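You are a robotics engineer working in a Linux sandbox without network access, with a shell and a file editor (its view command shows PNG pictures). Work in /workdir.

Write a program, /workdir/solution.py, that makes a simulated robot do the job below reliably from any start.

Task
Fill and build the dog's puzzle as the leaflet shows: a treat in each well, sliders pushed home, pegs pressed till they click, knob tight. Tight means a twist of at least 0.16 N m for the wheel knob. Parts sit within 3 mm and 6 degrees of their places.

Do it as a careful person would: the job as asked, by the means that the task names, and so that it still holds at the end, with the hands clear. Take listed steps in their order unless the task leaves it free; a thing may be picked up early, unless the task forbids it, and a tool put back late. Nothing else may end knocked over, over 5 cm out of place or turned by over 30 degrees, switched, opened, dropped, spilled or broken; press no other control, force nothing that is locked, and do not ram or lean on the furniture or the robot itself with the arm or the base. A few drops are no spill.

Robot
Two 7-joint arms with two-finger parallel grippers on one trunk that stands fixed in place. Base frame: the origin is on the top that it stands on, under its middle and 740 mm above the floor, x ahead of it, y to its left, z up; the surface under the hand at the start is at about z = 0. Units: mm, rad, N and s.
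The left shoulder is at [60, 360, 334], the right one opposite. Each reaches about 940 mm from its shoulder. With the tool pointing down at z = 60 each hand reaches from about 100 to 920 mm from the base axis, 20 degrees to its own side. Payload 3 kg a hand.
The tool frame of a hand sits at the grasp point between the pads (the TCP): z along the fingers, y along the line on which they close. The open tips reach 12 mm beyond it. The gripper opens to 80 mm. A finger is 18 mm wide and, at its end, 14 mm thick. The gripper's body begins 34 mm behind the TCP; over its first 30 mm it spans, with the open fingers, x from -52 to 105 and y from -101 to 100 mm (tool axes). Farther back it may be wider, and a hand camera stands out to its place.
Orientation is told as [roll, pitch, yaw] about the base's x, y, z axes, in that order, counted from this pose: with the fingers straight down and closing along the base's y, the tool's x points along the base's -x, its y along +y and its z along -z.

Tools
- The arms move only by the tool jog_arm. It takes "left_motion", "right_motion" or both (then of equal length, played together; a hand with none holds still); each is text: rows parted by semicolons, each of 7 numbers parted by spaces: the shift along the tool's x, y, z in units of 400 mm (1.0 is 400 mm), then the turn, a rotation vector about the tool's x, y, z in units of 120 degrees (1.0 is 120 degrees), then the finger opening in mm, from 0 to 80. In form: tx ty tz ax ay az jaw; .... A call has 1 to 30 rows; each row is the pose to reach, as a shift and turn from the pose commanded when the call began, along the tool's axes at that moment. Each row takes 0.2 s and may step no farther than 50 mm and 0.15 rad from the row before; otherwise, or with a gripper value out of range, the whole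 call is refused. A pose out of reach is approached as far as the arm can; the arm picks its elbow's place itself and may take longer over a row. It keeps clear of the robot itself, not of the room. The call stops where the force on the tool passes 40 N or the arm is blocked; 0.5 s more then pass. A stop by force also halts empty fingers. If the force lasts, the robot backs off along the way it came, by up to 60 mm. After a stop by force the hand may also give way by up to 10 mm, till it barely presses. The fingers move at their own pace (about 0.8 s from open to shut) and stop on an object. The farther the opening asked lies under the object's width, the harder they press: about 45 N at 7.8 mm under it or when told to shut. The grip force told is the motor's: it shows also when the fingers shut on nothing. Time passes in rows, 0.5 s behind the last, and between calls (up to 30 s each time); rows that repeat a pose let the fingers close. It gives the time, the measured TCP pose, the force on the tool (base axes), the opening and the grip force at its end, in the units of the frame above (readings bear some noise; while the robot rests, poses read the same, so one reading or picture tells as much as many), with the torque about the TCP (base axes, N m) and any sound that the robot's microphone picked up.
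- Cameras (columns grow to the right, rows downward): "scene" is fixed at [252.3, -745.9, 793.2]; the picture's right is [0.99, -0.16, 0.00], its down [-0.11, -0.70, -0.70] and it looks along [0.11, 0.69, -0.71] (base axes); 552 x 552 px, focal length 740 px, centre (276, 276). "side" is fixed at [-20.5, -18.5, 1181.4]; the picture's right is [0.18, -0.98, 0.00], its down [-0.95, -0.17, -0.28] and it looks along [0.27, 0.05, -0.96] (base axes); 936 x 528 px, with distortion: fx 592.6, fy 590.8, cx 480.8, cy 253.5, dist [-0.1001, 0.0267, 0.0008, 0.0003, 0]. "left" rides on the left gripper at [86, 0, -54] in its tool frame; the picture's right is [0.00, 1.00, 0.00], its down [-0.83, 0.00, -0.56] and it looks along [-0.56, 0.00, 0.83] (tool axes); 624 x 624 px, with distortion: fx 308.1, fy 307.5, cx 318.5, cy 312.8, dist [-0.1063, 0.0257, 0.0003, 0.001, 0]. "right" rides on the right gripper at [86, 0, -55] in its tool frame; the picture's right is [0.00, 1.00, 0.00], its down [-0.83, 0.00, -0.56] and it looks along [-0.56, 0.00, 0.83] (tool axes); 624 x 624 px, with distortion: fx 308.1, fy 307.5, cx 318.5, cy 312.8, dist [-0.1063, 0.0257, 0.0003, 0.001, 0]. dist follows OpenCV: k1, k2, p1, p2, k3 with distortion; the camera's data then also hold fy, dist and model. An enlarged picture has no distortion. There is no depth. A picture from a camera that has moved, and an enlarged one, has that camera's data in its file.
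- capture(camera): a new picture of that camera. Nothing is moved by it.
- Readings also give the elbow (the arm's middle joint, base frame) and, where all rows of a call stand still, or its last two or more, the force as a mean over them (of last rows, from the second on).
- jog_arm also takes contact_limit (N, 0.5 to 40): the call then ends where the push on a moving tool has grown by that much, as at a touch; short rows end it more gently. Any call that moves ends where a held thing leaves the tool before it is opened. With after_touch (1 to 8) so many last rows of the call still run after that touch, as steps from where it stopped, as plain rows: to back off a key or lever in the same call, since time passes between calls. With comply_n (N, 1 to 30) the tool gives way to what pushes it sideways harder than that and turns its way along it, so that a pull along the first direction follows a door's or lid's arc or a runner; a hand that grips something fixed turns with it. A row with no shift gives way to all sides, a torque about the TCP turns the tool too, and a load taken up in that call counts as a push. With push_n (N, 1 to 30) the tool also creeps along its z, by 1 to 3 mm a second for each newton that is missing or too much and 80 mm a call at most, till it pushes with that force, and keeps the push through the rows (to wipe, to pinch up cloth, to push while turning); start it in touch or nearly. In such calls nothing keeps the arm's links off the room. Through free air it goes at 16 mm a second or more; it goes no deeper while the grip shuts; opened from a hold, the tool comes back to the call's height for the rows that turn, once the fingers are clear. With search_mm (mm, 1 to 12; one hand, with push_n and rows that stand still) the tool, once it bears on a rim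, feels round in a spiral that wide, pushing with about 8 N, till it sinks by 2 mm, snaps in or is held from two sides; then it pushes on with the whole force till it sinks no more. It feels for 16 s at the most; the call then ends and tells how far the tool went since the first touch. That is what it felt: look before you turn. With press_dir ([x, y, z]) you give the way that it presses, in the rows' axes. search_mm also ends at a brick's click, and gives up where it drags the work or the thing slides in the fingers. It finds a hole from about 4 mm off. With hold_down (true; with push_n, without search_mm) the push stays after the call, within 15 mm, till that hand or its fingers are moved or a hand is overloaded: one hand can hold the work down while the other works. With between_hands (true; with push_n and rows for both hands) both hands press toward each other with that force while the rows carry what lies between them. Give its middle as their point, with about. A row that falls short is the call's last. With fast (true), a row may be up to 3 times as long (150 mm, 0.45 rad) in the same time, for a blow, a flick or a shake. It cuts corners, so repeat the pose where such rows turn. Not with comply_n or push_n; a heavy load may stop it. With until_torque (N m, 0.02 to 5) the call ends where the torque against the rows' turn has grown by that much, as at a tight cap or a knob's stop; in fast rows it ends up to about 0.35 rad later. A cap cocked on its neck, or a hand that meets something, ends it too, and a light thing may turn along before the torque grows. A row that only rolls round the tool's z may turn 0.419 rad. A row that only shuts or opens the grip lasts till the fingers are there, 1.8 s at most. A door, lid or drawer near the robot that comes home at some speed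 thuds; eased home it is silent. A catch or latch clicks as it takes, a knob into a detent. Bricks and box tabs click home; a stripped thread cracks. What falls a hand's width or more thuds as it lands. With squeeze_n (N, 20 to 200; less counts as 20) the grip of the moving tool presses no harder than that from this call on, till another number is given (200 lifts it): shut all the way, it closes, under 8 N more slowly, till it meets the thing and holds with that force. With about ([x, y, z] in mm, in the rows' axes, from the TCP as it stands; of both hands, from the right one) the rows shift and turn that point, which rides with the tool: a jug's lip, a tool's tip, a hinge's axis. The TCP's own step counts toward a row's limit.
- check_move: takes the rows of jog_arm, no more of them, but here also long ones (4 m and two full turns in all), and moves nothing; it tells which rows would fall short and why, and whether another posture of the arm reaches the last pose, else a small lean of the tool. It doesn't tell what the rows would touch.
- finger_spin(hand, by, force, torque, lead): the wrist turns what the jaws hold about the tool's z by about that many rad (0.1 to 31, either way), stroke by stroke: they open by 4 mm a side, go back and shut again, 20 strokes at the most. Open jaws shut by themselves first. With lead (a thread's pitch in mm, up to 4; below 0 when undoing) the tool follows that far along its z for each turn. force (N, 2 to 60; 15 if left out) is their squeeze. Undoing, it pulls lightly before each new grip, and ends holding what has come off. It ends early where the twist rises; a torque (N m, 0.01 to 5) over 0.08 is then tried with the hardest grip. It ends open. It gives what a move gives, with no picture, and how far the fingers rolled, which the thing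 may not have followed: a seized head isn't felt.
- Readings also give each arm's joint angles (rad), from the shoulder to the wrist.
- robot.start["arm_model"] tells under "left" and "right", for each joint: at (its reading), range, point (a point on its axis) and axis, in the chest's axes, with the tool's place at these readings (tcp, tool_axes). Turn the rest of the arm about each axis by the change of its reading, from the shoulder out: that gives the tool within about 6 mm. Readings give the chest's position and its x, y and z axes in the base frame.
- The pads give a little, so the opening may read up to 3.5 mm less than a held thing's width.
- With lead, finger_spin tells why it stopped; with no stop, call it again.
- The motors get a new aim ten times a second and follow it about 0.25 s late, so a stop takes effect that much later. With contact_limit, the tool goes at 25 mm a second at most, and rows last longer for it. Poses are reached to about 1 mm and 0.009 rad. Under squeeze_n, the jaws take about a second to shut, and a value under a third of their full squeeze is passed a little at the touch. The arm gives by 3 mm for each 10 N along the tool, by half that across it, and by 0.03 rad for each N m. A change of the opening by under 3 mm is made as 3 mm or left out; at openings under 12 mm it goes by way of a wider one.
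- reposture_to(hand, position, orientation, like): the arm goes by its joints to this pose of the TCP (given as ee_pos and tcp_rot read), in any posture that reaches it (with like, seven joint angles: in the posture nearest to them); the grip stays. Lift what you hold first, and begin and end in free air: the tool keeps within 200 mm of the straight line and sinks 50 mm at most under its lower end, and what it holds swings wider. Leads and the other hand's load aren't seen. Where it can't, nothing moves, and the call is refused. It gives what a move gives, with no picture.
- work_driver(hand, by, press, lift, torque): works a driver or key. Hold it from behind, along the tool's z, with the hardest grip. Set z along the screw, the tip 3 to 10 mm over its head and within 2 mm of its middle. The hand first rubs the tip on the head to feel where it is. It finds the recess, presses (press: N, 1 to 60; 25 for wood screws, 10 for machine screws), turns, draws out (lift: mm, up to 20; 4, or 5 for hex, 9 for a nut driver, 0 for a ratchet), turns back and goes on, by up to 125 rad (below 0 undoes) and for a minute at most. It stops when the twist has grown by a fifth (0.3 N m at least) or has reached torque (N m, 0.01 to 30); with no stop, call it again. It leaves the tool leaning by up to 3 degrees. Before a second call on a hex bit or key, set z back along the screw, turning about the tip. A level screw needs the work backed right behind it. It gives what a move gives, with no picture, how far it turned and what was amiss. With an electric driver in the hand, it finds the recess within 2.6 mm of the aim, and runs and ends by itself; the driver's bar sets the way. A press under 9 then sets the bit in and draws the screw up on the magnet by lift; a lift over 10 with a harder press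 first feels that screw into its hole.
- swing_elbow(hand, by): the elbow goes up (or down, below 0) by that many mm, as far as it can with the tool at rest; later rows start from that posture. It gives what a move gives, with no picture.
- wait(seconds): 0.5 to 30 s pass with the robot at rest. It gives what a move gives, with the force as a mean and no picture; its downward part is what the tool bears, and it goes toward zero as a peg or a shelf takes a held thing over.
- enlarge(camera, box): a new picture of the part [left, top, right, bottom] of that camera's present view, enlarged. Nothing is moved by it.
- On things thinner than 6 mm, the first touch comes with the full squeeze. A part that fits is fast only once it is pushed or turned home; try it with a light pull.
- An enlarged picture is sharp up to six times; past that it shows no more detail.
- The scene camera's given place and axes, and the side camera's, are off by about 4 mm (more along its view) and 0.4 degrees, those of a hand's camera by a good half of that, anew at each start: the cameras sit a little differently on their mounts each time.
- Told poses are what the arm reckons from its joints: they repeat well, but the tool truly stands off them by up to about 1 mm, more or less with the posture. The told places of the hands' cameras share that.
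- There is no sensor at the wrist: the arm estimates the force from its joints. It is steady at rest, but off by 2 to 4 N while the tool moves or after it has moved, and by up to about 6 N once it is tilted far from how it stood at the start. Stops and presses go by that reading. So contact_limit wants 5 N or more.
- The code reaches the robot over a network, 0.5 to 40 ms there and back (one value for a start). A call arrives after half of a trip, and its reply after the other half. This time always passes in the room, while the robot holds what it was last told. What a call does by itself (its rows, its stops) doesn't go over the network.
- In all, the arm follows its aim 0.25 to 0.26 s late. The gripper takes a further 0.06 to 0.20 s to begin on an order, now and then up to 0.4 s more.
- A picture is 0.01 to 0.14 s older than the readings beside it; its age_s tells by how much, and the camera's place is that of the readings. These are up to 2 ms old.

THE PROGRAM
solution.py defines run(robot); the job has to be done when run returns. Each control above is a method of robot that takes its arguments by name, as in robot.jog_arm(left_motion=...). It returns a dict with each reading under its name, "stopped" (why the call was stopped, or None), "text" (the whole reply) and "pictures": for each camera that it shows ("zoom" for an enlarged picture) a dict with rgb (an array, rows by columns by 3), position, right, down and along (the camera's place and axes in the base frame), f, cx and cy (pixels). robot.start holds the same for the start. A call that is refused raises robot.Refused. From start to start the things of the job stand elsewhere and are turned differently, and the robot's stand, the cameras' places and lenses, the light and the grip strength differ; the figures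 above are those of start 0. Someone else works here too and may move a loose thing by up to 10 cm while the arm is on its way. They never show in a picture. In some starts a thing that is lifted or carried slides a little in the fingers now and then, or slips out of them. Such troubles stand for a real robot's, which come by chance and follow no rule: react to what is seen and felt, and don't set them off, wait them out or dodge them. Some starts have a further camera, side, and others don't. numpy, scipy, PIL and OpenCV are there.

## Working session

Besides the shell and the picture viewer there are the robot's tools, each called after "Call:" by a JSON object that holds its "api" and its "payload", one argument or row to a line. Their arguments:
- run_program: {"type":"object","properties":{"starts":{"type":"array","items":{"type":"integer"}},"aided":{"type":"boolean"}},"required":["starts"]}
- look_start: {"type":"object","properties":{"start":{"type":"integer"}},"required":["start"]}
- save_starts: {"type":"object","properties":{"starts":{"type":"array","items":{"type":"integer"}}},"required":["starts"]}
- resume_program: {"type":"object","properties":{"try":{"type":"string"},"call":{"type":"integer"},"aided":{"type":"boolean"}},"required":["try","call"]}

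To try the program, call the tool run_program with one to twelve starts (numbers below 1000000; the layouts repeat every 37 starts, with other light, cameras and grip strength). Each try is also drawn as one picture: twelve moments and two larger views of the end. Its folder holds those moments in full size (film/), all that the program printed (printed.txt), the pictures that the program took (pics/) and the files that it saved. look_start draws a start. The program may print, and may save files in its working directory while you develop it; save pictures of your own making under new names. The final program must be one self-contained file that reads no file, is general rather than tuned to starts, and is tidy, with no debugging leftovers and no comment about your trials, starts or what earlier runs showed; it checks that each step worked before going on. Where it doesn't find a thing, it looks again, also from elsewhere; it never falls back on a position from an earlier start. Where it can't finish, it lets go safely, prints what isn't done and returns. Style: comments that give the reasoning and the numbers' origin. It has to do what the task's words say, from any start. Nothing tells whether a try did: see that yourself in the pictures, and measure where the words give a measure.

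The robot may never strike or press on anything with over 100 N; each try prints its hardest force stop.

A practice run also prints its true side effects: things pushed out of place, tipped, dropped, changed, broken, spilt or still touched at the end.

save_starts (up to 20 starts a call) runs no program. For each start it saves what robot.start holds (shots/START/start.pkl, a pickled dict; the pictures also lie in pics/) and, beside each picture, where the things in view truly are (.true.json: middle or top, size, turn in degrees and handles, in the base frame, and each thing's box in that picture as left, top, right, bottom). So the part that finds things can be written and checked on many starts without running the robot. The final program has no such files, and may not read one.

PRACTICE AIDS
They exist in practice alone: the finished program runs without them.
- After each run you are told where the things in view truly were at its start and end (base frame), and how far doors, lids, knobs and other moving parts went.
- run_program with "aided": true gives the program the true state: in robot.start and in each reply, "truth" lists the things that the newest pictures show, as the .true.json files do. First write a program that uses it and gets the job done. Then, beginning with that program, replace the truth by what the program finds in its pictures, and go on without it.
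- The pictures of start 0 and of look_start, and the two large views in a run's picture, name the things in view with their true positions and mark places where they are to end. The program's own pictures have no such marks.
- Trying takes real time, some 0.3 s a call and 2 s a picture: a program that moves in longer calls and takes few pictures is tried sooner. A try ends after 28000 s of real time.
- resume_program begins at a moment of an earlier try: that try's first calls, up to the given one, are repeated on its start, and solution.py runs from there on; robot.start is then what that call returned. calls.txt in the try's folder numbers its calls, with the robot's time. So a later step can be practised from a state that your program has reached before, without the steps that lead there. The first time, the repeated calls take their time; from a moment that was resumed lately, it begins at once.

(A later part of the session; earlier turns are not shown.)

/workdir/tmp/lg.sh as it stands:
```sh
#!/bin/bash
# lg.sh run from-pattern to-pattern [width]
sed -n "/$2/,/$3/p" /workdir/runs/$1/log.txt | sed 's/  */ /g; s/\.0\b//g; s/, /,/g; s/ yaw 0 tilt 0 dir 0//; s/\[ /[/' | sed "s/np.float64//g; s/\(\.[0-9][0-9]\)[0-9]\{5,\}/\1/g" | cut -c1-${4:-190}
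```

```bash
cd /workdir; cat src/j_job.py
```

```text
# ---------------------------------------------------------------------------------------------
# The leaflet's steps
# ---------------------------------------------------------------------------------------------

TRIES = 12
KNOB_TORQUE = 0.25  # N m: the 0.16 asked for, and half as much again for the reading's error
KNOB_RUN = 2 * math.pi * 8 / KNOB_PITCH  # rad, from the thread's start down to the collar
KNOB_SPIN = 7.5  # rad a call: three strokes of the wrist
HANDLE = 13.0  # from a slider's middle to the end of its handle


class Job(Worker):
    """Does the leaflet's steps and checks each of them."""

    def __init__(self, robot):
        super().__init__(robot)
        self.mishaps = (Trouble, robot.Refused, np.linalg.LinAlgError, cv2.error)
        self.fast = set()  # the places whose parts were felt to go on, in or under something
        self.screwed = 0.0  # how far the knob has been turned on its thread
        self.done, self.doubtful = set(), set()

    # Putting a part in

    def goal(self, place, attempt):
        board, shape = self.scene.board, place.kind.shape
        goal = Goal(board.to_base(place.entry), board.yaw if place.kind.period else None)
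        if shape is TREAT:
            # The fingers don't fit into a well, so a treat is let go in the well's mouth, or
            # between the lips of a channel, and falls the rest. It lands in the middle only
            # if it is level then, and if the camera has had its top in sight.
            goal.slack, goal.give, goal.leans = BOARD_TOP + 8 - WELL_FLOOR, 0.12, (-0.3, 1.1)
            goal.either_end = attempt > 2  # better on its head than not in the well at all
        elif shape is PEG:
            goal.slack = 1.5
        elif shape is KNOB:  # the wrist has to turn it about its own axis
            goal.leans, goal.slop, goal.give = (0, 0), 0.04, 0.02
        return goal

    def fetch(self, place, attempt):
        """Gives a hand that holds the place's part in a way that suits the place."""
        if self.active.load:
            return self.active
        kind, goal = place.kind, self.goal(place, attempt)
        things = [thing for thing in self.scene.loose if thing.kind is kind]
        if not things:
            raise Trouble(f"no {kind.name} is to be seen")
        plans = [self.planner(thing).plan(thing, goal, direct_only=True) for thing in things]
        thing = things[np.argmin([plan.cost if plan else math.inf for plan in plans])]
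        for _ in range(4):
            hand, stop = self.take(thing, goal)
            if stop is None:
                return hand
            thing = self.set_down(hand, stop)
        raise Trouble(f"the {kind.name} can't be turned the right way")

    def insert(self, hand, place, attempt):
        put = self.bring(hand, lambda: self.goal(place, attempt), on_board=True)
        shape, seat = place.kind.shape, put.tool.middle[2]
        if shape is KNOB and np.linalg.norm(hand.load.pose.middle[:2]) > 2.5:
            raise Misfit("the knob sits too far off the wrist's axis")
        short = self.lower(put, seat + max(0, place.rim - hand.load.carried_by(put.tool).foot) + 4)
        # Where a part has met the rim, a light push in a spiral finds the way in. That would
        # dent a treat, and it can turn the wheel, which therefore gets a new look first.
        if short > 1.5 and shape is not TREAT and (shape is not WHEEL or attempt):
            hand.go(hold=1, push_n=8, search_mm=3.5, press_dir=(hand.aim_axes.T @ -UP).tolist())
            short = hand.position[2] - seat
        if short > (1.2 if shape is TREAT else 2.0):  # a treat that touches the rim would tumble
            raise Trouble(f"the {place.kind.name} stays {short:.1f} mm above its seat")
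        self.scene.placed[place.name], hand.load = place.thing(place.entry), None
        if shape is KNOB:  # half a turn makes the thread take before the fingers let go
            hand.go(hold=1, push_n=6)
            self.screwed = hand.spin(math.pi, KNOB_TORQUE)[0]
        elif shape in (WHEEL, COLLAR):
            self.fast.add(place.name)
        self.let_go(hand, put.hover)

    # Checking a part

    def stands_proud(self, place):
        """Whether a peg or the knob has yet to go down; its height is open till then."""
        return self.scene.placed[place.name].foot > place.home[2] + 1

    def likeliest(self, place, view):
        """The part's pose by colour, along what freedom it has in its place; None if not found."""
        pose, kind = self.scene.placed[place.name].pose, place.kind
        twists, materials = [np.zeros(6)], kind.materials
        points = kind.shape.rings[-1] * [0.75, 0.75, 1]
        if kind.shape is WHEEL:  # the board and a treat show through its window
            twists = [np.r_[0, 0, 0, 0.05 * step * UP] for step in range(-63, 63)]
            points = 0.8 * WHEEL.window + 0.2 * WHEEL.window.mean(0)
            materials = ("teal", "black", *SHADED_TREAT)
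        elif kind.shape is SLIDER:
            twists = [np.r_[0, y - pose.middle[1], 0, 0, 0, 0] for y in range(-70, 64, 2)]
            points = 0.85 * SLIDER.hull[::8]
        poses = [pose.moved(twist).carried_by(self.scene.board) for twist in twists]
        shares = share(view, np.array([pose.to_base(points) for pose in poses]), *materials)
        best = np.argmax(shares - 0.001 * np.abs(twists) @ [1, 1, 1, WINDOW, WINDOW, WINDOW])
        return poses[best] if shares[best] > 0.3 else None

    def inspect(self, place, hand, view, covers):
        """The part's pose in the board's frame, if this view shows it in its place."""
        scene, shape = self.scene, place.kind.shape
        believed = scene.placed[place.name].pose
        if shape is TREAT:
            return believed if scene.shows_treat(view, place) else None
        start = self.likeliest(place, view)
        if not start:
            return None
        zoom = hand.zoom(view, start.middle, shape)
        freedom = shifts(2 * X_AXIS, 2 * Y_AXIS) + (swings(0.1 * UP) if shape is SLIDER else [])
        pose, score = fit([zoom], shape, start, freedom, (5, 2), covers, above=BOARD_TOP + 0.5)
        if shape is WHEEL:
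            pose = fit_window(zoom, pose, covers)[0]
        pose = pose.seen_from(scene.board)
        # A part that sits too high also seems shifted, by half as much, to a slanting camera.
        off = np.linalg.norm((pose.middle - believed.middle)[:1 if shape is SLIDER else 2])
        return pose if score > 0.3 and off < (6 if self.stands_proud(place) else 2.5) else None

    def measure(self, place):
        """The part's pose in the board's frame, or None if two clear views don't show it there."""
        scene, shape = self.scene, place.kind.shape
        thing = scene.placed[place.name]
        face = thing.pose.to_base(WHEEL.window if shape is WHEEL else 0.75 * shape.rings[-1])
        hand, eyes, misses = self.active, [], 0
        while misses < 2:
            if len(eyes) > 5:
                raise Trouble(f"the {place.name} is hidden from all sides")
            middle = scene.board.to_base(face.mean(0))
            sight = hand.eye - middle
            if eyes or not np.linalg.norm(sight[:2]) < sight[2] < 280:
                hand = self.viewpoint(middle, eyes)
            eyes.append(hand.eye)
            view, covers = self.see_board(hand), scene.higher_than(thing.top)
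            if view and view.shows(scene.board.to_base(face), covers) > 0.7:
                pose = self.inspect(place, hand, view, covers)
                if pose:
                    return pose
                misses += 1
        return None

    def check(self, place):
        """The part's pose in the board's frame. One that isn't there has to be searched for,
        unless it is held fast: to pull at that would lift the board."""
        pose = self.measure(place)
        self.doubtful.discard(place.name)
        if not pose and place.name not in self.fast:
            del self.scene.placed[place.name]
            raise Trouble(f"the {place.name} is not seen in its place")
        if not pose:
            self.doubtful.add(place.name)
        return pose or self.scene.placed[place.name].pose

    # Bringing a part home

    def reach_with_fingers(self, place, ways):
        """Brings shut fingers above the start of the best of the straight ways over a part.

        ways() gives the TCP's starts, its ends and the tool's axes, where the board now is.
        """
        def choose():
            planner, (*ends, axes) = self.planner(self.scene.placed[place.name]), ways()
            pairs = [pair for hand in self.hands for pair in
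                     zip(*(planner.stances(hand, row, axes, 0, 0, 0.5) for row in ends))]
            return handiest(replace(start, cost=start.cost + end.cost, onward=(end.tool,))
                            for start, end in pairs if start and end)

        stance = self.home_in(choose, self.see_board, jaw=0)
        if not stance:
            raise Impasse(f"no hand reaches the {place.name}")
        return stance, stance.onward[0].middle

    def push_home(self, place, seen):
        """Pushes a slider by its handle from behind, which leaves it free to follow its rails."""
        x, tips = place.home[0], BOARD_TOP + 14.5  # over the lips, and 12 mm down the handle

        def ways():
            board = self.scene.board
            axes = np.array([attitude(board.yaw + quarter * math.pi / 2, lean)
                             for quarter in range(4) for lean in GRIP_LEANS[[0, 1, 2, 3, 6]]])
            pads = np.einsum("nij,mj->nmi", axes, box((-9, 9), (-14, 14), spread(-9, 12)))
            heights = tips - pads[..., 2].min(1)
            bearing = pads[..., 2] + heights[:, None] < BOARD_TOP + SLIDER.height
            lead = np.where(bearing, pads @ board.axes[:, 1], -np.inf).max(1)
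            return *(board.to_base(np.column_stack([0 * lead + x, y - HANDLE - lead, heights]))
                     for y in (seen.middle[1] - 5, SLIDER_HOME)), axes

        start, end = self.reach_with_fingers(place, ways)
        hand, forward = start.hand, self.scene.board.axes[:, 1]
        if self.lower(start, start.tool.middle[2] + 18) > 2:
            raise Trouble(f"the fingers met something behind the {place.name}")
        self.fast.add(place.name)
        # The board itself slides at 8 N, so the last stretch is slow and ends at a touch.
        if apart(start.tool.middle, end) > 8:
            hand.go(end - 4 * forward, step=5, touching=True, contact_limit=GUARD)
        hand.go(end + 1.2 * forward, step=1, touching=True, contact_limit=5)
        reached = SLIDER_HOME + min(0, (hand.position - end) @ forward)
        self.scene.placed[place.name] = place.thing((x, reached, BOARD_TOP))
        hand.go(hand.aim - 5 * forward)
        self.rise(hand, start.hover)

    def press_home(self, place):
        """Presses a peg on its top till it clicks."""
        def ways():
            leans = np.tile(GRIP_LEANS[:3], len(YAWS))
            axes = np.array([attitude(YAWS[k // 3], lean) for k, lean in enumerate(leans)])
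            tips = np.array([[-9.0 * (lean > 0), 0, 12] for lean in leans])  # what touches first
            top = self.scene.board.to_base(place.entry + PEG.height * UP)
            start = top - np.einsum("nij,nj->ni", axes, tips)
            return start + 2 * UP, start - 6 * UP, axes

        start, end = self.reach_with_fingers(place, ways)
        hand = start.hand
        if self.lower(start, start.tool.middle[2] + 12) > 2:
            raise Trouble(f"the {place.name} stands too high to be in its hole")
        # The arm gives under the push, so each deeper aim adds about 6 N, up to the 40 N stop.
        # It also slips aside, which cocks the peg: the aim yields to that, at 1.5 mm for 10 N.
        aim, idle = end.copy(), hand.force
        for _ in range(8):
            reply = hand.go(aim, step=1.5, touching=True)
            clicked = "snap" in reply["text"]
            if clicked or reply["stopped"]:
                break
            aim = aim + np.clip(0.15 * (hand.force - idle), -1, 1) * [1, 1, 0] - 2.5 * UP
        # A peg that is down, without the click being heard now, has clicked before.
        if clicked or hand.position[2] < end[2] + 2:
            self.scene.placed[place.name] = place.thing(place.home)
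        else:  # it stands askew, and may yield to a push from another side
            self.refused.append(start)
        if clicked:
            self.fast.add(place.name)
        self.rise(hand, start.hover)

    def regrip(self, place, foot):
        """Brings open fingers straight down past the knob, round a part that is on the post."""
        stack = [thing for thing in self.scene.placed.values()
                 if apart(thing.pose.middle, POST) < 5 and thing.foot > place.home[2] - 1]

        def choose():
            grips = self.planner(*stack).grips(place.thing(foot).carried_by(self.scene.board))
            return next((grip for grip in grips if grip.tool.axes[2, 2] < -0.999), None)

        grip = self.home_in(choose, self.see_board, jaw=2 * KNOB.radius + APPROACH)
        if not grip:
            raise Impasse(f"no hand reaches the {place.name} from straight above")
        if self.lower(grip, POST_TOP + 35) > 2:
            raise Trouble(f"the fingers met something beside the {place.name}")
        grip.hand.width = 2 * KNOB.radius + 2
        return grip

    def turn_wheel(self, place, seen):
        grip = self.regrip(place, place.home)
        hand = grip.hand
        hand.go(jaw=0, touching=True, squeeze_n=20)
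        hand.go(axes=turn_z(-seen.yaw) @ hand.aim_axes, touching=True)
        self.let_go(hand, grip.hover)

    def tighten(self, place):
        """Screws the knob down its thread till the twist rises.

        One that gets stiff before half of its run sits askew, and one that never does has not
        taken the thread: either is taken off again.
        """
        grip = self.regrip(place, np.mean([place.home, place.entry], 0))
        hand, stiff = grip.hand, False
        hand.go(touching=True, squeeze_n=200)  # the last turn needs the hardest grip
        while not stiff and self.screwed < 1.5 * KNOB_RUN:
            self.screwed += KNOB_SPIN  # counted beforehand, should the call be broken off
            rolled, stiff = hand.spin(KNOB_SPIN, KNOB_TORQUE)
            self.screwed += max(rolled, 0 if stiff else math.pi) - KNOB_SPIN
        if stiff and self.screwed > KNOB_RUN / 2:
            self.scene.placed[place.name] = place.thing(place.home)
            self.fast.add(place.name)
            self.let_go(hand, grip.hover)
            return
        for _ in range(4):
            self.screwed = max(0.0, self.screwed - abs(hand.spin(-31.0, 2 * KNOB_TORQUE)[0]))
            if hand.gap < grip.width + 1:  # undoing ends with the fingers shut on what came off
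                knob = self.scene.placed.pop(place.name).carried_by(self.scene.board)
                hand.load, hand.jaw = Thing(knob.kind, knob.pose.seen_from(hand.tool)), 0.0
                raise Misfit("the knob did not run down its thread")
        raise Trouble("the knob neither gets tight nor comes off")

    def correction(self, place, seen):
        """What a part that is on the board still needs, or None."""
        shape = place.kind.shape
        if shape is SLIDER and seen.middle[1] < SLIDER_HOME - 1.8:  # the camera errs by 1 mm
            return lambda: self.push_home(place, seen)
        if shape is WHEEL and abs(seen.yaw) > 0.05:  # half of the 6 degrees allowed
            return lambda: self.turn_wheel(place, seen)
        if self.stands_proud(place):
            return lambda: self.press_home(place) if shape is PEG else self.tighten(place)
        return None

    # The whole job

    def fill(self, place, attempt):
        """One step of the leaflet, taken up wherever an earlier attempt left it."""
        scene, kind = self.scene, place.kind
        if attempt == TRIES // 2 and not self.active.load:  # something may have been misread
            scene.loose.clear()
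            self.get_bearings(1)
        if place.name not in scene.placed and not self.active.load:
            at_hand = any(thing.kind is kind for thing in scene.loose)
            if not at_hand or (attempt and scene.missing(kind) > 0):  # one may have been dropped
                self.search(kind, thorough=not at_hand)
        if place.name not in scene.placed:
            self.insert(self.fetch(place, attempt), place, attempt)
        for _ in range(3):
            correction = self.correction(place, self.check(place))
            if not correction:
                return
            correction()
        raise Trouble(f"the {place.name} is not home yet")

    def persist(self, what, step):
        """Runs a step till it works, and tells if it did. Each new attempt looks anew."""
        for attempt in range(TRIES):
            if attempt % 4 == 0:  # what the arms refuse depends on the posture they come from
                self.refused.clear()
            try:
                step(attempt)
                return True
            except Impasse as trouble:
                print(f"{what}: {trouble}")
                self.refused.clear()
                self.tidy_up(unload=False, park=attempt % 2 == 1)
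            except self.mishaps as trouble:
                print(f"{what}: {trouble}")
                self.tidy_up(unload=isinstance(trouble, Misfit) or attempt % 3 == 2)
        return False

    def tidy_up(self, unload, park=False):
        for _ in range(3):
            try:
                self.recover()
                if unload and self.active.load:
                    self.set_down(self.active)
                if park:
                    self.park(self.active)
                return
            except self.mishaps as trouble:
                print(trouble)

    def work(self):
        """Goes through the leaflet, then looks once more at all that can still be seen."""
        if not self.persist("looking round", self.get_bearings):
            return
        in_sight = [place for place in PLACES if place.kind.shape not in (TREAT, COLLAR)]
        for place in PLACES + in_sight:
            self.done.discard(place.name)
            if self.persist(place.name, lambda attempt, place=place: self.fill(place, attempt)):
                self.done.add(place.name)
            elif place.name not in self.fast:  # the later steps would shut a gap in
                return

    def withdraw(self):
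        self.tidy_up(unload=True)
        for hand in sorted(self.hands, key=lambda hand: hand is not self.active):
            with contextlib.suppress(*self.mishaps):
                self.park(hand)

    def report(self):
        left = [place.name for place in PLACES if place.name not in self.done]
        print("Not done: " + ", ".join(left) if left else "The puzzle is filled and built.")
        if self.doubtful:
            print("Felt to go home, but not seen there: " + ", ".join(sorted(self.doubtful)))


def run(robot):
    job = Job(robot)
    try:
        job.work()
    finally:
        job.withdraw()
        job.report()
```

```bash
cd /workdir; cat src/g_scene.py; cat dev/wrap.py
```

```text
# ---------------------------------------------------------------------------------------------
# The table, seen from above
# ---------------------------------------------------------------------------------------------

CELL = 3.0
CORNER = np.array([-90.0, -930.0])  # the maps cover all that the arms can reach
MAP = np.stack(np.broadcast_arrays(np.arange(CORNER[0], 930, CELL)[:, None],
                                   np.arange(CORNER[1], 930, CELL), 0.0), -1)


def from_above(view, height, hidden=()):
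    """A view's materials on the map, as if all lay at this height; 0 where it doesn't see."""
    labels = view.labels.copy()
    for body in hidden:
        view.cover(labels, body, 0)
    points = MAP + height * UP
    labels = cv2.remap(labels, view.project(points).astype(np.float32), None, cv2.INTER_NEAREST)
    away = points - view.camera.middle
    return labels * (np.hypot(away[..., 0], away[..., 1]) < -2 * away[..., 2])  # up to 63 degrees


def stencil(half_x, half_y=None, yaw=0.0):
    """A filter for a disc or an oblong: the mean inside, less that in a 12 mm rim round it."""
    count = math.ceil((math.hypot(half_x, half_y or 0) + 15) / CELL)
    x, y = np.mgrid[-count:count + 1, -count:count + 1] * CELL
    if half_y is None:
        outside = np.hypot(x, y) - half_x
    else:
        c, s = math.cos(yaw), math.sin(yaw)
        outside = np.maximum(abs(c * x + s * y) - half_x, abs(c * y - s * x) - half_y)
    inner, rim = outside <= 0, (outside > 3) & (outside <= 15)
    return (inner / inner.sum() - rim / rim.sum()).astype(np.float32)


def best_oblong(image, half_x, half_y, yaws):
    """The score, place and yaw of the oblong that stands out most in a map."""
    best = (-1.0, None, None)
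    for yaw in yaws:
        scores = cv2.filter2D(image.astype(np.float32), -1, stencil(half_x, half_y, yaw),
                              borderType=cv2.BORDER_CONSTANT)
        cell = np.unravel_index(scores.argmax(), scores.shape)
        if scores[cell] > best[0]:
            best = (scores[cell], MAP[cell], yaw)
    return best


def merged(views, height, materials, hidden=()):
    """On the map, 1 where the views see these materials and -1 where any of them sees wood.

    Wood wins, since a tall thing hides a different stretch of it from each viewpoint.
    """
    maps = np.array([from_above(view, height, hidden) for view in views])
    return np.where(made_of(maps, "wood").any(0), -1, made_of(maps, *materials).any(0))


def drum(x, y, radius, top):
    return np.vstack([circle(x, y, z, radius)[0] for z in (0, top)])


TALL = 250.0  # whatever reaches this height counts as endless
# The robot's own parts that stand on the table: the mast's foot, plate and pole, and each
# arm's column with its base plate.
ROBOT_BODIES = [drum(0, 0, 54, 60), box((-115, 76), (-30, 30), (0, 110)),
                box((-90, 22), (-24, 24), (0, TALL)),
                *(drum(60, y, 84, TALL) for y in (-360, 360)),
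                *(box((-90, 60), (y - 105, y + 105), (0, 110)) for y in (-360, 360))]


def board_bodies():
    bodies = [BOARD.hull, drum(*POST, 4.5, POST_TOP)]
    for x in CHANNELS:
        bodies.append(box((x - 26, x + 26), (84, 89), (0, 40.6)))
        for side in (-1, 1):
            bodies += [box((x + side * 20.6, x + side * 26), (-91, 5), (0, 37.5)),
                       box((x + side * 15.3, x + side * 26), (4, 89), (0, 40.6))]
    return bodies


BOARD_BODIES = board_bodies()


class Scene:
    """What is known of the things on the table."""

    def __init__(self):
        self.table = None  # on the map
        self.board = None  # a Pose with its origin on the table top
        self.pad = self.rack = None
        self.leaflet = []
        self.loose = []
        self.placed = {}  # the name of a place -> the Thing there, in the board's frame

    def placed_things(self, without=()):
        return [thing.carried_by(self.board) for thing in self.placed.values()
                if thing not in without]

    def board_bodies(self, without=()):
        return [self.board.to_base(body) for body in BOARD_BODIES] + [
            body for thing in self.placed_things(without) for body in thing.bodies()]

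    def bodies(self, without=()):
        flats = [pose.to_base(box(*zip(shape.hull.min(0), shape.hull.max(0))))
                 for pose, shape in ((self.pad, PAD), (self.rack, RACK)) if pose]
        return ROBOT_BODIES + self.leaflet + flats + self.board_bodies(without) + [
            body for thing in self.loose if thing not in without for body in thing.bodies()]

    def higher_than(self, height):
        """What stands on the board, from this height up: it may hide what lies lower."""
        return [np.maximum(body, [-np.inf, -np.inf, max(height, BOARD_TOP)])
                for body in self.board_bodies()[1:] if body[:, 2].max() > height + 1]

    def missing(self, kind):
        known = self.loose + list(self.placed.values())
        return kind.count - sum(thing.kind is kind for thing in known)

    def twin(self, thing):
        """Whether a thing that is already known takes up the same room."""
        return any(np.linalg.norm(other.pose.middle - thing.pose.middle) < 12
                   for other in self.loose + self.placed_things() if other.kind is thing.kind)

    def floors(self, place):
        """The heights that a thing may rest on here, the likeliest first."""
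        def over(pose, shape):
            return pose and (abs(pose.to_own(place)[:2]) < shape.hull.max(0)[:2]).all()

        if over(self.board, BOARD):
            # The top itself; the rails and the wheel's disc; a cone's well; the wheel's hub.
            return [BOARD_TOP, BOARD_TOP + 6, BOARD_TOP - 7, BOARD_TOP + WHEEL.height]
        if over(self.rack, RACK):
            return [RACK.height, 8.7, 0.0]
        discs = [thing.foot + 5.4 for thing in self.loose
                 if thing.kind.shape is WHEEL and apart(thing.pose.middle, place) < WHEEL.radius]
        # The pad and the collar, on which a treat may sit, are both about 8.7 mm thick.
        return discs + ([8.7, 0.0] if over(self.pad, PAD) else [0.0, 8.7])

    def find_table(self, views):
        """The table is the convex hull of the largest stretch of wood."""
        wood = (merged(views, 0, ()) < 0).astype(np.uint8)
        wood = cv2.morphologyEx(wood, cv2.MORPH_OPEN, np.ones((15, 15), np.uint8))
        stretches = cv2.findContours(wood, cv2.RETR_EXTERNAL, cv2.CHAIN_APPROX_SIMPLE)[0]
        large = [stretch for stretch in stretches if cv2.contourArea(stretch) * CELL ** 2 > 4e4]
        if not large:
            raise Trouble("the table is not seen")
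        self.table = cv2.fillConvexPoly(np.zeros_like(wood), cv2.convexHull(np.vstack(large)), 1)

    def fit_board(self, views, board, covers=()):
        """The board's pose and score, fitted with all that stands on it masked out."""
        covers = [*covers, *(board.to_base(body) for thing in self.placed.values()
                             for body in thing.bodies() if thing.kind.name != "treat")]
        return fit_board(views, board, covers)

    def find_board(self, views, covers=()):
        """Looks for the board anywhere; its wells and rails tell which way round it lies."""
        teal = merged(views, BOARD_TOP, ("teal",), covers) * self.table
        strength, place, yaw = best_oblong(teal, 155, 105, np.radians(np.arange(0, 180, 5)))
        board, score = max((self.fit_board(views, Pose(place, turn_z(yaw + flip)), covers)
                            for flip in (0, math.pi)), key=lambda fitted: fitted[1])
        if strength < 0.6 or score < 0.3:
            raise Trouble("the board is not seen")
        self.board = board

    def find_leaflet(self, views):
        """The leaflet is a card of 420 by 297 mm that leans back at 55 degrees.

        It hides at least 180 mm of the table behind its foot, which nothing else that is pale does.
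        """
        card = merged(views, 0, ("pale", "teal"), ROBOT_BODIES + self.board_bodies()) > 0
        strength, place, yaw = best_oblong(np.where(card, 1, -1) * self.table, 90, 210,
                                           np.radians(np.arange(-30, 31, 3)))
        foot = Pose(place - 90 * level(yaw), turn_z(yaw))
        self.leaflet = [foot.to_base(box((x - 8, 190), (-220, 220), (0, (x + 10) * 1.43)))
                        for x in range(0, 170, 10)] if strength > 0.8 else []

    def find_flat(self, views, shape, *materials):
        hidden = ROBOT_BODIES + self.leaflet + self.board_bodies()
        image = merged(views, shape.height, materials, hidden) * self.table
        strength, place, yaw = best_oblong(image, *shape.hull.max(0)[:2],
                                           np.radians(np.arange(0, 180, 6)))
        start = Pose(place + shape.height / 2 * UP, turn_z(yaw))
        return fit(views, shape, start, LEVEL_FREEDOM, (8, 3))[0] if strength > 1.0 else None

    def find_fixtures(self, views):
        """The leaflet, the pad and the pegs' rack take no part, but are in the hands' way."""
        self.find_leaflet(views)
        self.pad = self.find_flat(views, PAD, "pale") or self.pad
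        self.rack = self.find_flat(views, RACK, "rack", "treat") or self.rack

    def sightings(self, view, kind, on_board):
        """Places where a view shows a patch like this kind's, the clearest first."""
        hidden = ROBOT_BODIES + self.leaflet
        for thing in self.loose + self.placed_things():
            # The wheel and the collar are flat, so that another part may sit on them.
            if thing.kind.shape not in (WHEEL, COLLAR) or thing.kind.materials == kind.materials:
                hidden += thing.bodies()
        if not on_board:
            hidden += self.board_bodies()
        for pose, shape, material in ((self.pad, PAD, "pale"), (self.rack, RACK, "treat")):
            if pose and kind.materials[0] == material:  # it would pass for this kind
                hidden.append(pose.to_base(shape.hull + 2 * np.sign(shape.hull)))
        height = kind.shape.height / 2
        materials = kind.materials if kind.name == "slider" else kind.materials[:1]  # it shines
        image = made_of(from_above(view, height, hidden), *materials)
        scores = cv2.filter2D(image.astype(np.float32), -1, stencil(kind.shape.radius))
        scores *= cv2.erode(self.table, np.ones((9, 9), np.uint8))
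        places = []
        while scores.max() > (0.2 if kind.name == "collar" else 0.35):  # the collar is a ring
            row, column = np.unravel_index(scores.argmax(), scores.shape)
            cv2.circle(scores, (int(column), int(row)), int(1.6 * kind.shape.radius / CELL), 0, -1)
            pixel = view.project(MAP[row, column] + height * UP)
            places.append(view.on_level(pixel, height + self.floors(MAP[row, column])[0])[0])
        return places

    def shows_treat(self, view, place):
        """Whether a well holds a treat. A ring of 6 mm lies on its top, wherever it sits."""
        ring = circle(*place.home[:2], WELL_FLOOR + TREAT.height, 6)[0]
        return share(view, self.board.to_base(ring), *SHADED_TREAT) > 0.5

    def note_fallen_treats(self, view):
        """A treat that slips from the fingers over a well may land in it."""
        for place in PLACES:
            if (place.kind.shape is TREAT and place.name not in self.placed
                    and self.missing(place.kind) > 0 and self.shows_treat(view, place)):
                self.placed[place.name] = place.thing(place.home)

    def forget_gone(self, view):
        """Drops the things in whose place the view shows the bare table or pad."""
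        for thing in list(self.loose):
            if view.shows(thing.pose.to_base(thing.kind.shape.hull[::8])) > 0.9:
                labels = view.labels[thing.outline(view) > 0]
                bare = ("wood",) if "pale" in thing.kind.materials else ("wood", "pale")
                own = made_of(labels, *thing.kind.materials)
                if len(labels) > 50 and made_of(labels, *bare).mean() > 0.7 and own.mean() < 0.1:
                    self.loose.remove(thing)




# ======================= development wrapper =======================
import sys, pickle, time, traceback
_N=[0]; _K={}
def _t(): return _K['link'].readings['clock']
def _r(x,n=1): return np.round(np.asarray(x,float),n).tolist()
def _ps(p): return f"{_r(p.middle)} yaw {math.degrees(p.yaw):.1f} tilt {math.degrees(p.tilt):.0f} dir {math.degrees(heading(p.axes[:,2])):.0f}"
def _tool(p):
    y,l=yaw_and_lean(p.axes); return f"{_r(p.middle)} yaw {math.degrees(y):.0f} lean {math.degrees(l):.0f}"
def _log(*a): print(f"[{_t():6.1f}]",*[(_ps(x) if isinstance(x,Pose) else round(float(x),2) if isinstance(x,(float,np.floating)) else _r(x) if isinstance(x,np.ndarray) else _short(x) if isinstance(x,str) else x) for x in a])
def _short(t):
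    return ' | '.join(l for l in t.split('\n') if not l.startswith(('left_','right_','chest','clock')) and 'joints allow' not in l)[:300]
def _truth(name,near):
    key={'treat':'treat','wheel':'window wheel'}.get(name,name)
    T=sorted([t for t in _K['link'].readings.get('truth') or [] if key in t['name']],key=lambda t:apart(t['centre'],near))[:1]
    return [(t['centre'],t['yaw'],t['tilt']) for t in T]
_li=Link.__init__
def _linit(s,robot): _li(s,robot); _K['link']=s
Link.__init__=_linit
_lc=Link.call
def _lcall(s,tool,**a):
    r=_lc(s,tool,**a); _K['calls']=_K.get('calls',0)+1
    if tool not in('capture','enlarge'):
        t=_short(r['text']); t=' | '.join(p for p in t.split(' | ') if not p.startswith('stops so far'))
        h=a.get('hand') or ('left' if 'left_motion' in a else 'right')
        if t or tool!='jog_arm' or r[h+'_contact_force'][2]>8: _log('      call',tool,h,{k:v for k,v in a.items() if 'motion' not in k and k not in('like','hand')},t,'at',r[h+'_ee_pos'],'F',r[h+'_contact_force'],'q3',r[h+'_joint angles'][2])
    return r
Link.call=_lcall
def _fs(s,poses):
    picks = np.unique(np.linspace(0, len(poses) - 1, 30).astype(int))
    t=s.link.robot.check_move(**s.rows([poses[k] for k in picks]))['text']
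    if 'fall short' in t: _log('      check',s.name,len(picks),t.replace(' (1 is at the shoulder)',''))
    return 'fall short' in t
Arm.falls_short=_fs
_hd=Hand.developed
def _dev(s,p):
    v=_hd(s,p); _N[0]+=1; v.n=_N[0]
    if SAVE:
        d={k:x for k,x in p.items() if k!='rgb'}; L=s.link.readings
        d.update(ee=L[s.name+'_ee_pos'],rot=L[s.name+'_tcp_rot'],gap=s.gap,seat=s.seat,wood=s.wood,hand=s.name,jpg=cv2.imencode('.jpg',p['rgb'][...,::-1],[1,95])[1])
        pickle.dump(d,open(f'v{_N[0]:03d}.pkl','wb'))
    return v
Hand.developed=_dev
_loc=locate
def locate(view,kind,guess,floors,least,known=None):
    t0=time.process_time(); t=_loc(view,kind,guess,floors,least,known)
    _log('   locate',f'v{view.n}',kind.name,np.asarray(guess),'->',*((t.pose,_ft([view],kind.shape,t.pose,shifts(0.01*X_AXIS),())[1],overlap(t.outline(view),patch_near(view,kind,guess)),_truth(kind.name,t.pose.middle)) if t else (None,)),f'{time.process_time()-t0:.1f}s')
    _K.setdefault('loc',[]).append((view.n,kind.name,np.asarray(guess),floors,(known.middle,known.axes) if known else None,(t.pose.middle,t.pose.axes) if t else None))
    pickle.dump(_K['loc'],open('loc.pkl','wb'))
    return t
_fb=Scene.fit_board
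def _fitb(s,views,board,covers=()):
    b,sc=_fb(s,views,board,covers); _log('   board',[v.n for v in views],b.middle[:2],math.degrees(b.yaw),'score',sc,'moved',(b.middle-board.middle)[:2],_truth('board',b.middle)); return b,sc
Scene.fit_board=_fitb
_ft=fit
def fit(*a,**k):
    r=_ft(*a,**k); _K['score']=r[1]; _K['pose']=r[0]; _K.setdefault('scores',[]).append(round(r[1],2)); return r
def _wrap(cls,name,before=None,after=None):
    f=getattr(cls,name)
    def g(s,*a,**k):
        x=before(s,*a,**k) if before else None
        r=f(s,*a,**k)
        if after: after(s,r,x,*a,**k)
        return r
    setattr(cls,name,g)
_wrap(Worker,'see_load',lambda s,h,v:(_K.update(scores=[]),h.load.pose)[1],lambda s,r,x,h,v:_log('   load',f'v{_N[0]}',h.load.pose.middle,'change',h.load.pose.middle-x.middle,np.degrees(rotvec_of(h.load.pose.axes@x.axes.T)),'score',_K['scores'],'base',h.carried.pose,_truth(h.load.kind.name,h.position)))
_wrap(Worker,'approach',None,lambda s,r,x,st,*a:_log('  approach',st.hand.name,_tool(st.tool),'hover',st.hover,'cost',st.cost,'ok' if r else 'REFUSED','q',_r(st.hand.joints)))
_wrap(Worker,'lower',None,lambda s,r,x,st,c:_log('  lower',st.hand.name,'err',st.hand.position-st.tool.middle,'F',st.hand.read('contact_force')))
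_wrap(Arm,'untwist',lambda s:_log('  untwist',s.name,_r(s.joints)),lambda s,r,x:_log('  untwisted',_r(s.joints)))
_wrap(Worker,'search',lambda s,k,thorough:_log('  search',k.name,thorough))
_wrap(Worker,'set_down',lambda s,*a:_log('  set_down'))
_wrap(Worker,'grip',None,lambda s,r,x,p,t:_log('  grip',t.kind.name,'gap',p.grip.hand.gap,'load',p.grip.hand.load.pose.middle,'' if p.square else 'RESCUE'))
_cs=camera_seat
def camera_seat(v):
    r=_cs(v); _log('seat',r,_K['score']); return r
_wrap(Job,'fill',lambda s,p,a:_log('====',p.name,'attempt',a,'call',_K.get('calls')))
_pl=Planner.plan
def _plan(s,thing,goal,direct_only=False):
    t0=time.process_time(); r=_pl(s,thing,goal,direct_only)
    if not direct_only: _log('  plan',thing.kind.name,thing.pose,'->',r and (round(r.cost,2),r.grip.hand.name,r.stop and (_r(r.stop.foot),r.stop.tilt,r.stop.heading)),f'{time.process_time()-t0:.1f}s')
    return r
Planner.plan=_plan
def _insp(s,r,x,place,h,v,c):
    nm=place.kind.name; B=s.scene.board
    _log('  inspect',f'v{v.n}',place.name,'->',r,*((_K['score'],_K['pose'].seen_from(B)) if nm!='treat' else ()),[(_r(B.to_own(np.array(t[0]))),round(t[1]-math.degrees(B.yaw),1),t[2]) for t in _truth(nm,B.to_base(place.home))])
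_wrap(Job,'inspect',None,_insp)
def _dump(s,name='scene.pkl'):
    S=s.scene; P=lambda p:p and (p.middle,p.axes)
    pickle.dump(dict(table=np.packbits(S.table),board=P(S.board),pad=P(S.pad),rack=P(S.rack),leaflet=S.leaflet,loose=[(t.kind.name,P(t.pose)) for t in S.loose],placed={k:(t.kind.name,P(t.pose)) for k,t in S.placed.items()},seats=[h.seat for h in s.hands],woods=[h.wood for h in s.hands]),open(name,'wb'))
_wrap(Worker,'get_bearings',None,lambda s,r,x,*a:(_dump(s),_log('missing',{k.name:s.scene.missing(k) for k in KINDS.values() if s.scene.missing(k)})))
_wrap(Job,'fill',lambda s,p,a:_dump(s,f"scene_{p.name.replace(' ','_')}.pkl"))
_run=run
def run(robot):
    out=sys.stdout; sys.stdout=open('log.txt','w',buffering=1)
    try: MAIN(robot)
    except Exception: traceback.print_exc(file=sys.stdout); traceback.print_exc(file=out)
    _log('end')
    sys.stdout=out
    print(''.join(l for l in open('log.txt') if not l.startswith('['))[-1200:],'t',_t())
SAVE=True; MAIN=_run
```

```bash
cd /workdir; cat src/c_shapes.py; tmp/lg.sh 028_start6 '==== knob attempt 0' '==== knob attempt 3' 170 | grep -v -E ' check ' | head -90
```

```text
# ---------------------------------------------------------------------------------------------
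# Shapes. The sizes are measured in enlarged pictures, against the table top at z = 0.
# ---------------------------------------------------------------------------------------------

ANGLES = np.arange(96) * 2 * math.pi / 96
RADIAL = np.stack([np.cos(ANGLES), np.sin(ANGLES), 0 * ANGLES], 1)


def oblong(half_x, half_y, corner):
    """A rectangle with rounded corners, as its radius at each of the ANGLES."""
    low, high = np.zeros(len(ANGLES)), np.full(len(ANGLES), half_x + half_y)
    for _ in range(20):
        radius = (low + high) / 2
        over = np.abs(radius[:, None] * RADIAL[:, :2]) - [half_x - corner, half_y - corner]
        outside = np.linalg.norm(np.maximum(over, 0), axis=1) > corner
        low, high = np.where(outside, low, radius), np.where(outside, radius, high)
    return low


def circle(x, y, z, radius):
    """An edge on a level face, as points and tangents."""
    radial = RADIAL[::3]
    return np.array([x, y, z]) + radius * radial, np.cross(UP, radial)


def segment(start, end):
    start, end = np.array(start, float), np.array(end, float)
    shares = np.linspace(0.05, 0.95, max(3, int(np.linalg.norm(end - start) / 6)))[:, None]
    return start + shares * (end - start), np.tile(unit(end - start), (len(shares), 1))


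class Shape:
    """A solid stacked from level outlines (radius, height), with marks on its upper faces.

    Its own frame has z along its axis and the origin at half its height, or else at its foot.
    """

    def __init__(self, outlines, marks=(), window=None, centred=True):
        self.radii = np.array([np.broadcast_to(radius, ANGLES.shape) for radius, _ in outlines])
        heights = np.array([height for _, height in outlines], float)
        self.height, self.radius = heights[-1], self.radii.max()
        origin = self.height / 2 * centred * UP
        self.levels = heights - origin[2]
        self.rings = self.radii[:, :, None] * RADIAL + self.levels[:, None, None] * UP
        self.hull = self.rings.reshape(-1, 3)
        self.slices = [self.rings[k:k + 2].reshape(-1, 3) for k in np.flatnonzero(np.diff(heights))]
        self.window = None if window is None else window[0] - origin
        around = np.roll(self.rings, -1, 1) - self.rings
        around /= np.linalg.norm(around, axis=2, keepdims=True)
        upward = self.rings[1:] - self.rings[:-1]
        faces = np.cross(around[:-1] + around[1:], upward)
        faces /= np.linalg.norm(faces, axis=2, keepdims=True)
        lids = np.tile(UP, (1, len(ANGLES), 1))
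        stack = np.concatenate([-lids, faces, lids])
        middles = (self.rings + np.roll(self.rings, -1, 1)) / 2
        # Each edge point: place, tangent, the normals of the faces that meet there, and
        # whether it shows from any side (a crease or a mark) or only as part of the outline.
        edges = [(middles[k, ::2], around[k, ::2], stack[k, ::2], stack[k + 1, ::2], True)
                 for k in range(len(outlines))]
        for k, face in enumerate(faces):
            count = int((self.levels[k + 1] - self.levels[k]) / 1.5)
            for share in (np.arange(count) + 0.5) / max(count, 1):
                edges.append((self.rings[k] + share * upward[k], upward[k], face,
                              np.roll(face, 1, 0), False))
        for points, tangents in [*marks, *([window] if window else [])]:
            top = np.tile(UP, (len(points), 1))
            edges.append((points - origin, tangents, top, top, True))
        self.points, self.tangents, self.left, self.right = (
            np.concatenate([edge[k] for edge in edges]) for k in range(4))
        self.tangents /= np.linalg.norm(self.tangents, axis=1, keepdims=True)
        self.sharp = np.concatenate([np.full(len(edge[0]), edge[4]) for edge in edges])

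    def contains(self, points):
        """Whether the points lie at least 0.4 mm deep in the solid."""
        z = points[..., 2]
        row = np.interp(z + 0.4, self.levels + 1e-6 * np.arange(len(self.levels)),
                        np.arange(len(self.levels)))
        column = np.arctan2(points[..., 1], points[..., 0]) % (2 * math.pi) / ANGLES[1]
        radius = ndimage.map_coordinates(self.radii, [row, column], order=1, mode="nearest")
        return (self.levels[0] + 0.4 < z) & (z < self.levels[-1] - 0.4) & (
            np.hypot(points[..., 0], points[..., 1]) < radius - 0.4)

    def edges(self, eye):
        """The edge points that an eye (own frame) sees, and their tangents."""
        sight = eye - self.points
        left, right = (np.einsum("ij,ij->i", face, sight) > 0 for face in (self.left, self.right))
        chosen = np.flatnonzero((left != right) | (self.sharp & left))
        sight = sight[chosen] / np.linalg.norm(sight[chosen], axis=1, keepdims=True)
        steps = np.linspace(1.5, 1.3 * self.height, 10)[:, None, None]
        chosen = chosen[~self.contains(self.points[chosen] + steps * sight).any(0)]
        return self.points[chosen], self.tangents[chosen]


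BOARD_TOP = 31.0
WELL_FLOOR = 8.5
POST = (0.0, 40.0)
POST_TOP = 75.0
CONE_WELLS = {"red": (-54.0, -64.0), "yellow": (0.0, -64.0), "blue": (54.0, -64.0)}
WHEEL_WELLS = [(0.0, 71.0), (-26.8, 24.5), (26.8, 24.5)]
CHANNELS = (-118.0, 118.0)  # x of the sliders' channels, which run along the board's y
SLIDER_HOME, PEG_HOLE = 62.0, -8.0  # y in a channel
WELLS = WHEEL_WELLS + [(x, SLIDER_HOME) for x in CHANNELS] + list(CONE_WELLS.values())
WINDOW = 34.0  # from the wheel's middle to its window's, along the wheel's y


def board_marks():
    marks = [circle(x, y, BOARD_TOP - 0.8, 15) for x, y in WELLS]
    for x, y in CONE_WELLS.values():
        marks += [circle(x, y, BOARD_TOP, radius) for radius in (19.3, 23.5)]
    for x in CHANNELS:
        marks.append(circle(x, PEG_HOLE, BOARD_TOP - 0.8, 4.8))
        for side in (-1, 1):
            marks += [segment((x + side * off, -91, 37.5), (x + side * off, 4, 37.5))
                      for off in (20.6, 26)]
            marks += [segment((x + side * off, 5, 40.6), (x + side * off, 88, 40.6))
                      for off in (15.3, 26)]
    return marks


BOARD = Shape([(oblong(155, 105, 14), 0), (oblong(155, 105, 14), BOARD_TOP - 0.6),
               (oblong(154.5, 104.5, 13.5), BOARD_TOP)], board_marks(), centred=False)
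TREAT = Shape([(9, 0), (11, 2), (11, 13), (9, 15)], [circle(0, 0, 15, 5)])
WHEEL = Shape([(51, 0), (51, 5.4), (15, 5.4), (15, 20.7), (14, 21.9)],
              [circle(0, 0, 21.9, 5.2)], window=circle(0, WINDOW, 5, 12.1))
COLLAR = Shape([(11, 0), (12, 1), (12, 8), (11, 9)], [circle(0, 0, 9, 5.4)])
KNOB = Shape([(10, 0), (10, 2.4), (16.8, 2.4), (16.8, 15.8), (15.3, 18)])
KNOB_PITCH = 1.25
SLIDER = Shape([(oblong(20, 22, 6.2), 0), (oblong(20, 22, 6.2), 5.4), (oblong(6, 13, 2), 5.4),
                (oblong(6, 13, 2), 24), (oblong(4.8, 11.8, 1), 26.5)])
PEG = Shape([(3.5, 0), (5, 2.2), (5, 12), (9, 12), (9, 29), (7, 32)])
CONE = Shape([(13.5, 0), (13.5, 7), (19, 7), (19, 10.6), (10.9, 25), (10.9, 38), (8, 41)])
PAD = Shape([(oblong(110, 55, 1), 0), (oblong(110, 55, 1), 8.5)])
RACK = Shape([(oblong(60, 14, 1), 0), (oblong(60, 14, 1), 20)])


[211.1] ==== knob attempt 0 call 204
[211.1] plan knob [541.5,293.4,9] -> ((0.36),'left',None) 0.1s
[213.3] approach left [541.5,293.4,17] yaw 30 lean -0 hover 77 cost 0.16 ok q [0.8,0.4,-0.6,2.4,0.5,0.4,0.3]
[213.3] locate v87 knob [541.5,293.4,9] -> [541.3,296.1,9] 0.88 0.98 [] 0.1s
[213.3] plan knob [541.3,296.1,9] -> ((0.24),'left',None) 0.1s
[216.2] lower left err [-0.4,0.3,0.7] F [2.3,1.5,1.8]
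[218.3] grip knob gap 32.1 load [-0.2,-0,8.7] 
[220.4] approach left [428.2,70.2,88.4] yaw -15 lean -0 hover 148.4 cost 0.02 ok q [1.1,0.1,-0.4,2.5,0.1,0.5,0.3]
[220.4] board [88] [388,70] -90.17 score 0.85 moved [-0.5,-0.3] [([388,70,37],-90,0)]
[220.4] load v89 [0,0.2,9.1] change [0.3,0.2,0.4] [0,0,-0] score [0.89,0.92,0.91] base [428.4,70.9,139.8] yaw -45 tilt 0 dir 102 []
[223.7] lower left err [-0.7,-0.3,1.3] F [0.2,1.8,2]
[232.7] call finger_spin left {'by': 3.14,'force': 15,'torque': 0.25,'lead': 1.25} fingers rolled: 3.142 | strokes: 2 at [424.6,68,92.6] F [2.4,0.2,1.3] q3 0.4
[235.3] board [90] [388.4,69.4] -90.14 score 0.77 moved [0.4,-0.6] [([388,69,37],-90,0)]
[235.3] inspect v90 knob -> None 0.77 [0,0,0] yaw -0 tilt 0 dir 0 []
[236.7] approach left [428.4,69.3,111.2] yaw -150 lean 17 hover 171.25 cost 0.3 ok q [0.3,0,0.4,2.5,-0.6,0.6,-1.4]
[236.7] board [91] [387.8,69.7] -90.27 score 0.75 moved [-0.6,0.3] [([388,69,37],-90,0)]
[236.7] inspect v91 knob -> None 0.75 [0,0,0] []
knob: the knob is not seen in its place
[236.7] ==== knob attempt 1 call 223
[236.7] search knob True
[236.7] locate v93 knob [352.5,49.8,40] -> None 0.2s
[239.5] board [94] [387.5,68.8] -90.41 score 0.83 moved [-0.4,-0.9] [([388,69,37],-90,0)]
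[239.5] locate v96 knob [357.7,50.3,40] -> [356.2,53.5,46] 0.66 0.91 [] 0.4s
[239.5] plan knob [356.2,53.5,46] -> ((0.36),'left',None) 0.1s
[241.9] approach left [356.2,53.5,54] yaw -45 lean -0 hover 114 cost 0.16 ok q [0.3,0.1,0.5,2.6,-0.1,0.4,0.1]
[241.9] locate v98 knob [356.2,53.5,46] -> [354.4,55,46] 0.76 0.9 [] 0.3s
[241.9] plan knob [354.4,55,46] -> ((0.21),'left',None) 0.1s
[245.2] lower left err [0.5,-0.1,0.6] F [1.8,1.1,1.3]
[247.6] grip knob gap 33 load [0.4,-0,7.9] 
[248.4] approach left [427.8,68.3,87.4] yaw -30 lean -0 hover 147.4 cost 0.2 ok q [0.3,0.1,0.4,2.5,-0.1,0.5,0.2]
[248.4] board [99] [388.4,70] -90.31 score 0.84 moved [0.9,1.3] [([388,69,37],-90,0)]
[248.4] load v100 [-4.4,0,12] change [-4.8,0,4.1] [0,3.8,-0] score [0.64,0.68,0.79,0.72,0.79,0.79] base [432.2,66.1,135.2] yaw 15.1 tilt 4 dir -34 []
knob: the knob can't be put there as it is held
[249.4] set_down
[251.7] approach left [377.3,-164.3,21.2] yaw -45 lean -4 hover 81.23 cost 0.07 ok q [0.7,0.6,0.4,2,-0.4,0.5,0.5]
[251.7] load v102 [-4.2,0.3,12.4] change [0.3,0.3,0.4] [0,-0,0] score [0.81,0.81,0.81] base [381.8,-166.8,69.4] yaw 0.2 tilt 0 dir 27 []
[254.4] lower left err [-0.2,-0.5,1.8] F [0,2.4,5]
[257.5] locate v104 knob [380.8,-168.5,9] -> [381.3,-168.7,9] 0.48 0.91 [] 0.3s
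[257.5] ==== knob attempt 2 call 249
[257.5] plan knob [381.3,-168.7,9] -> ((0.23),'left',None) 0.1s
[259.5] approach left [381.3,-168.7,17] yaw -45 lean -0 hover 77 cost 0.03 ok q [0.7,0.6,0.4,1.9,-0.4,0.6,0.5]
[259.5] locate v106 knob [381.3,-168.7,9] -> [381.2,-168.4,9] 0.49 0.9 [] 0.3s
[259.5] plan knob [381.2,-168.4,9] -> ((0.23),'left',None) 0.1s
[262.8] lower left err [-0,-0.3,-0.5] F [1.5,0.2,0.8]
[264.9] grip knob gap 33.3 load [0.1,0,7.5] 
[266.3] approach left [428.5,69.8,87] yaw -15 lean -0 hover 147 cost 0.2 ok q [0.3,0.1,0.3,2.5,-0.1,0.5,0.5]
[266.3] board [107] [387.4,71.5] -89.99 score 0.72 moved [-0.9,1.4] [([388,69,37],-90,0)]
[266.3] load v108 [0.1,0.4,6.3] change [-0,0.4,-1.2] [0,4.3,-0] score [0.66,0.72,0.79] base [427.4,70.1,141.6] yaw 30.4 tilt 4 dir -16 []
knob: the knob can't be put there as it is held
[267.3] set_down
[269] approach left [380.5,-165.2,15.7] yaw -30 lean -4 hover 75.74 cost 0.08 ok q [0.7,0.6,0.3,2,-0.4,0.5,0.8]
[269] load v110 [0,0.4,6.1] change [-0.1,0,-0.2] [-0,0,-0] score [0.78,0.78,0.79] base [380.3,-165.4,69.1] yaw 15 tilt 0 dir 174 []
[271.7] lower left err [1,0,1.5] F [-0.1,1.6,4.4]
[274.1] locate v112 knob [382,-165,9] -> [382.3,-165.4,9] 0.51 0.92 [] 0.4s
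[274.1] ==== knob attempt 3 call 269
```

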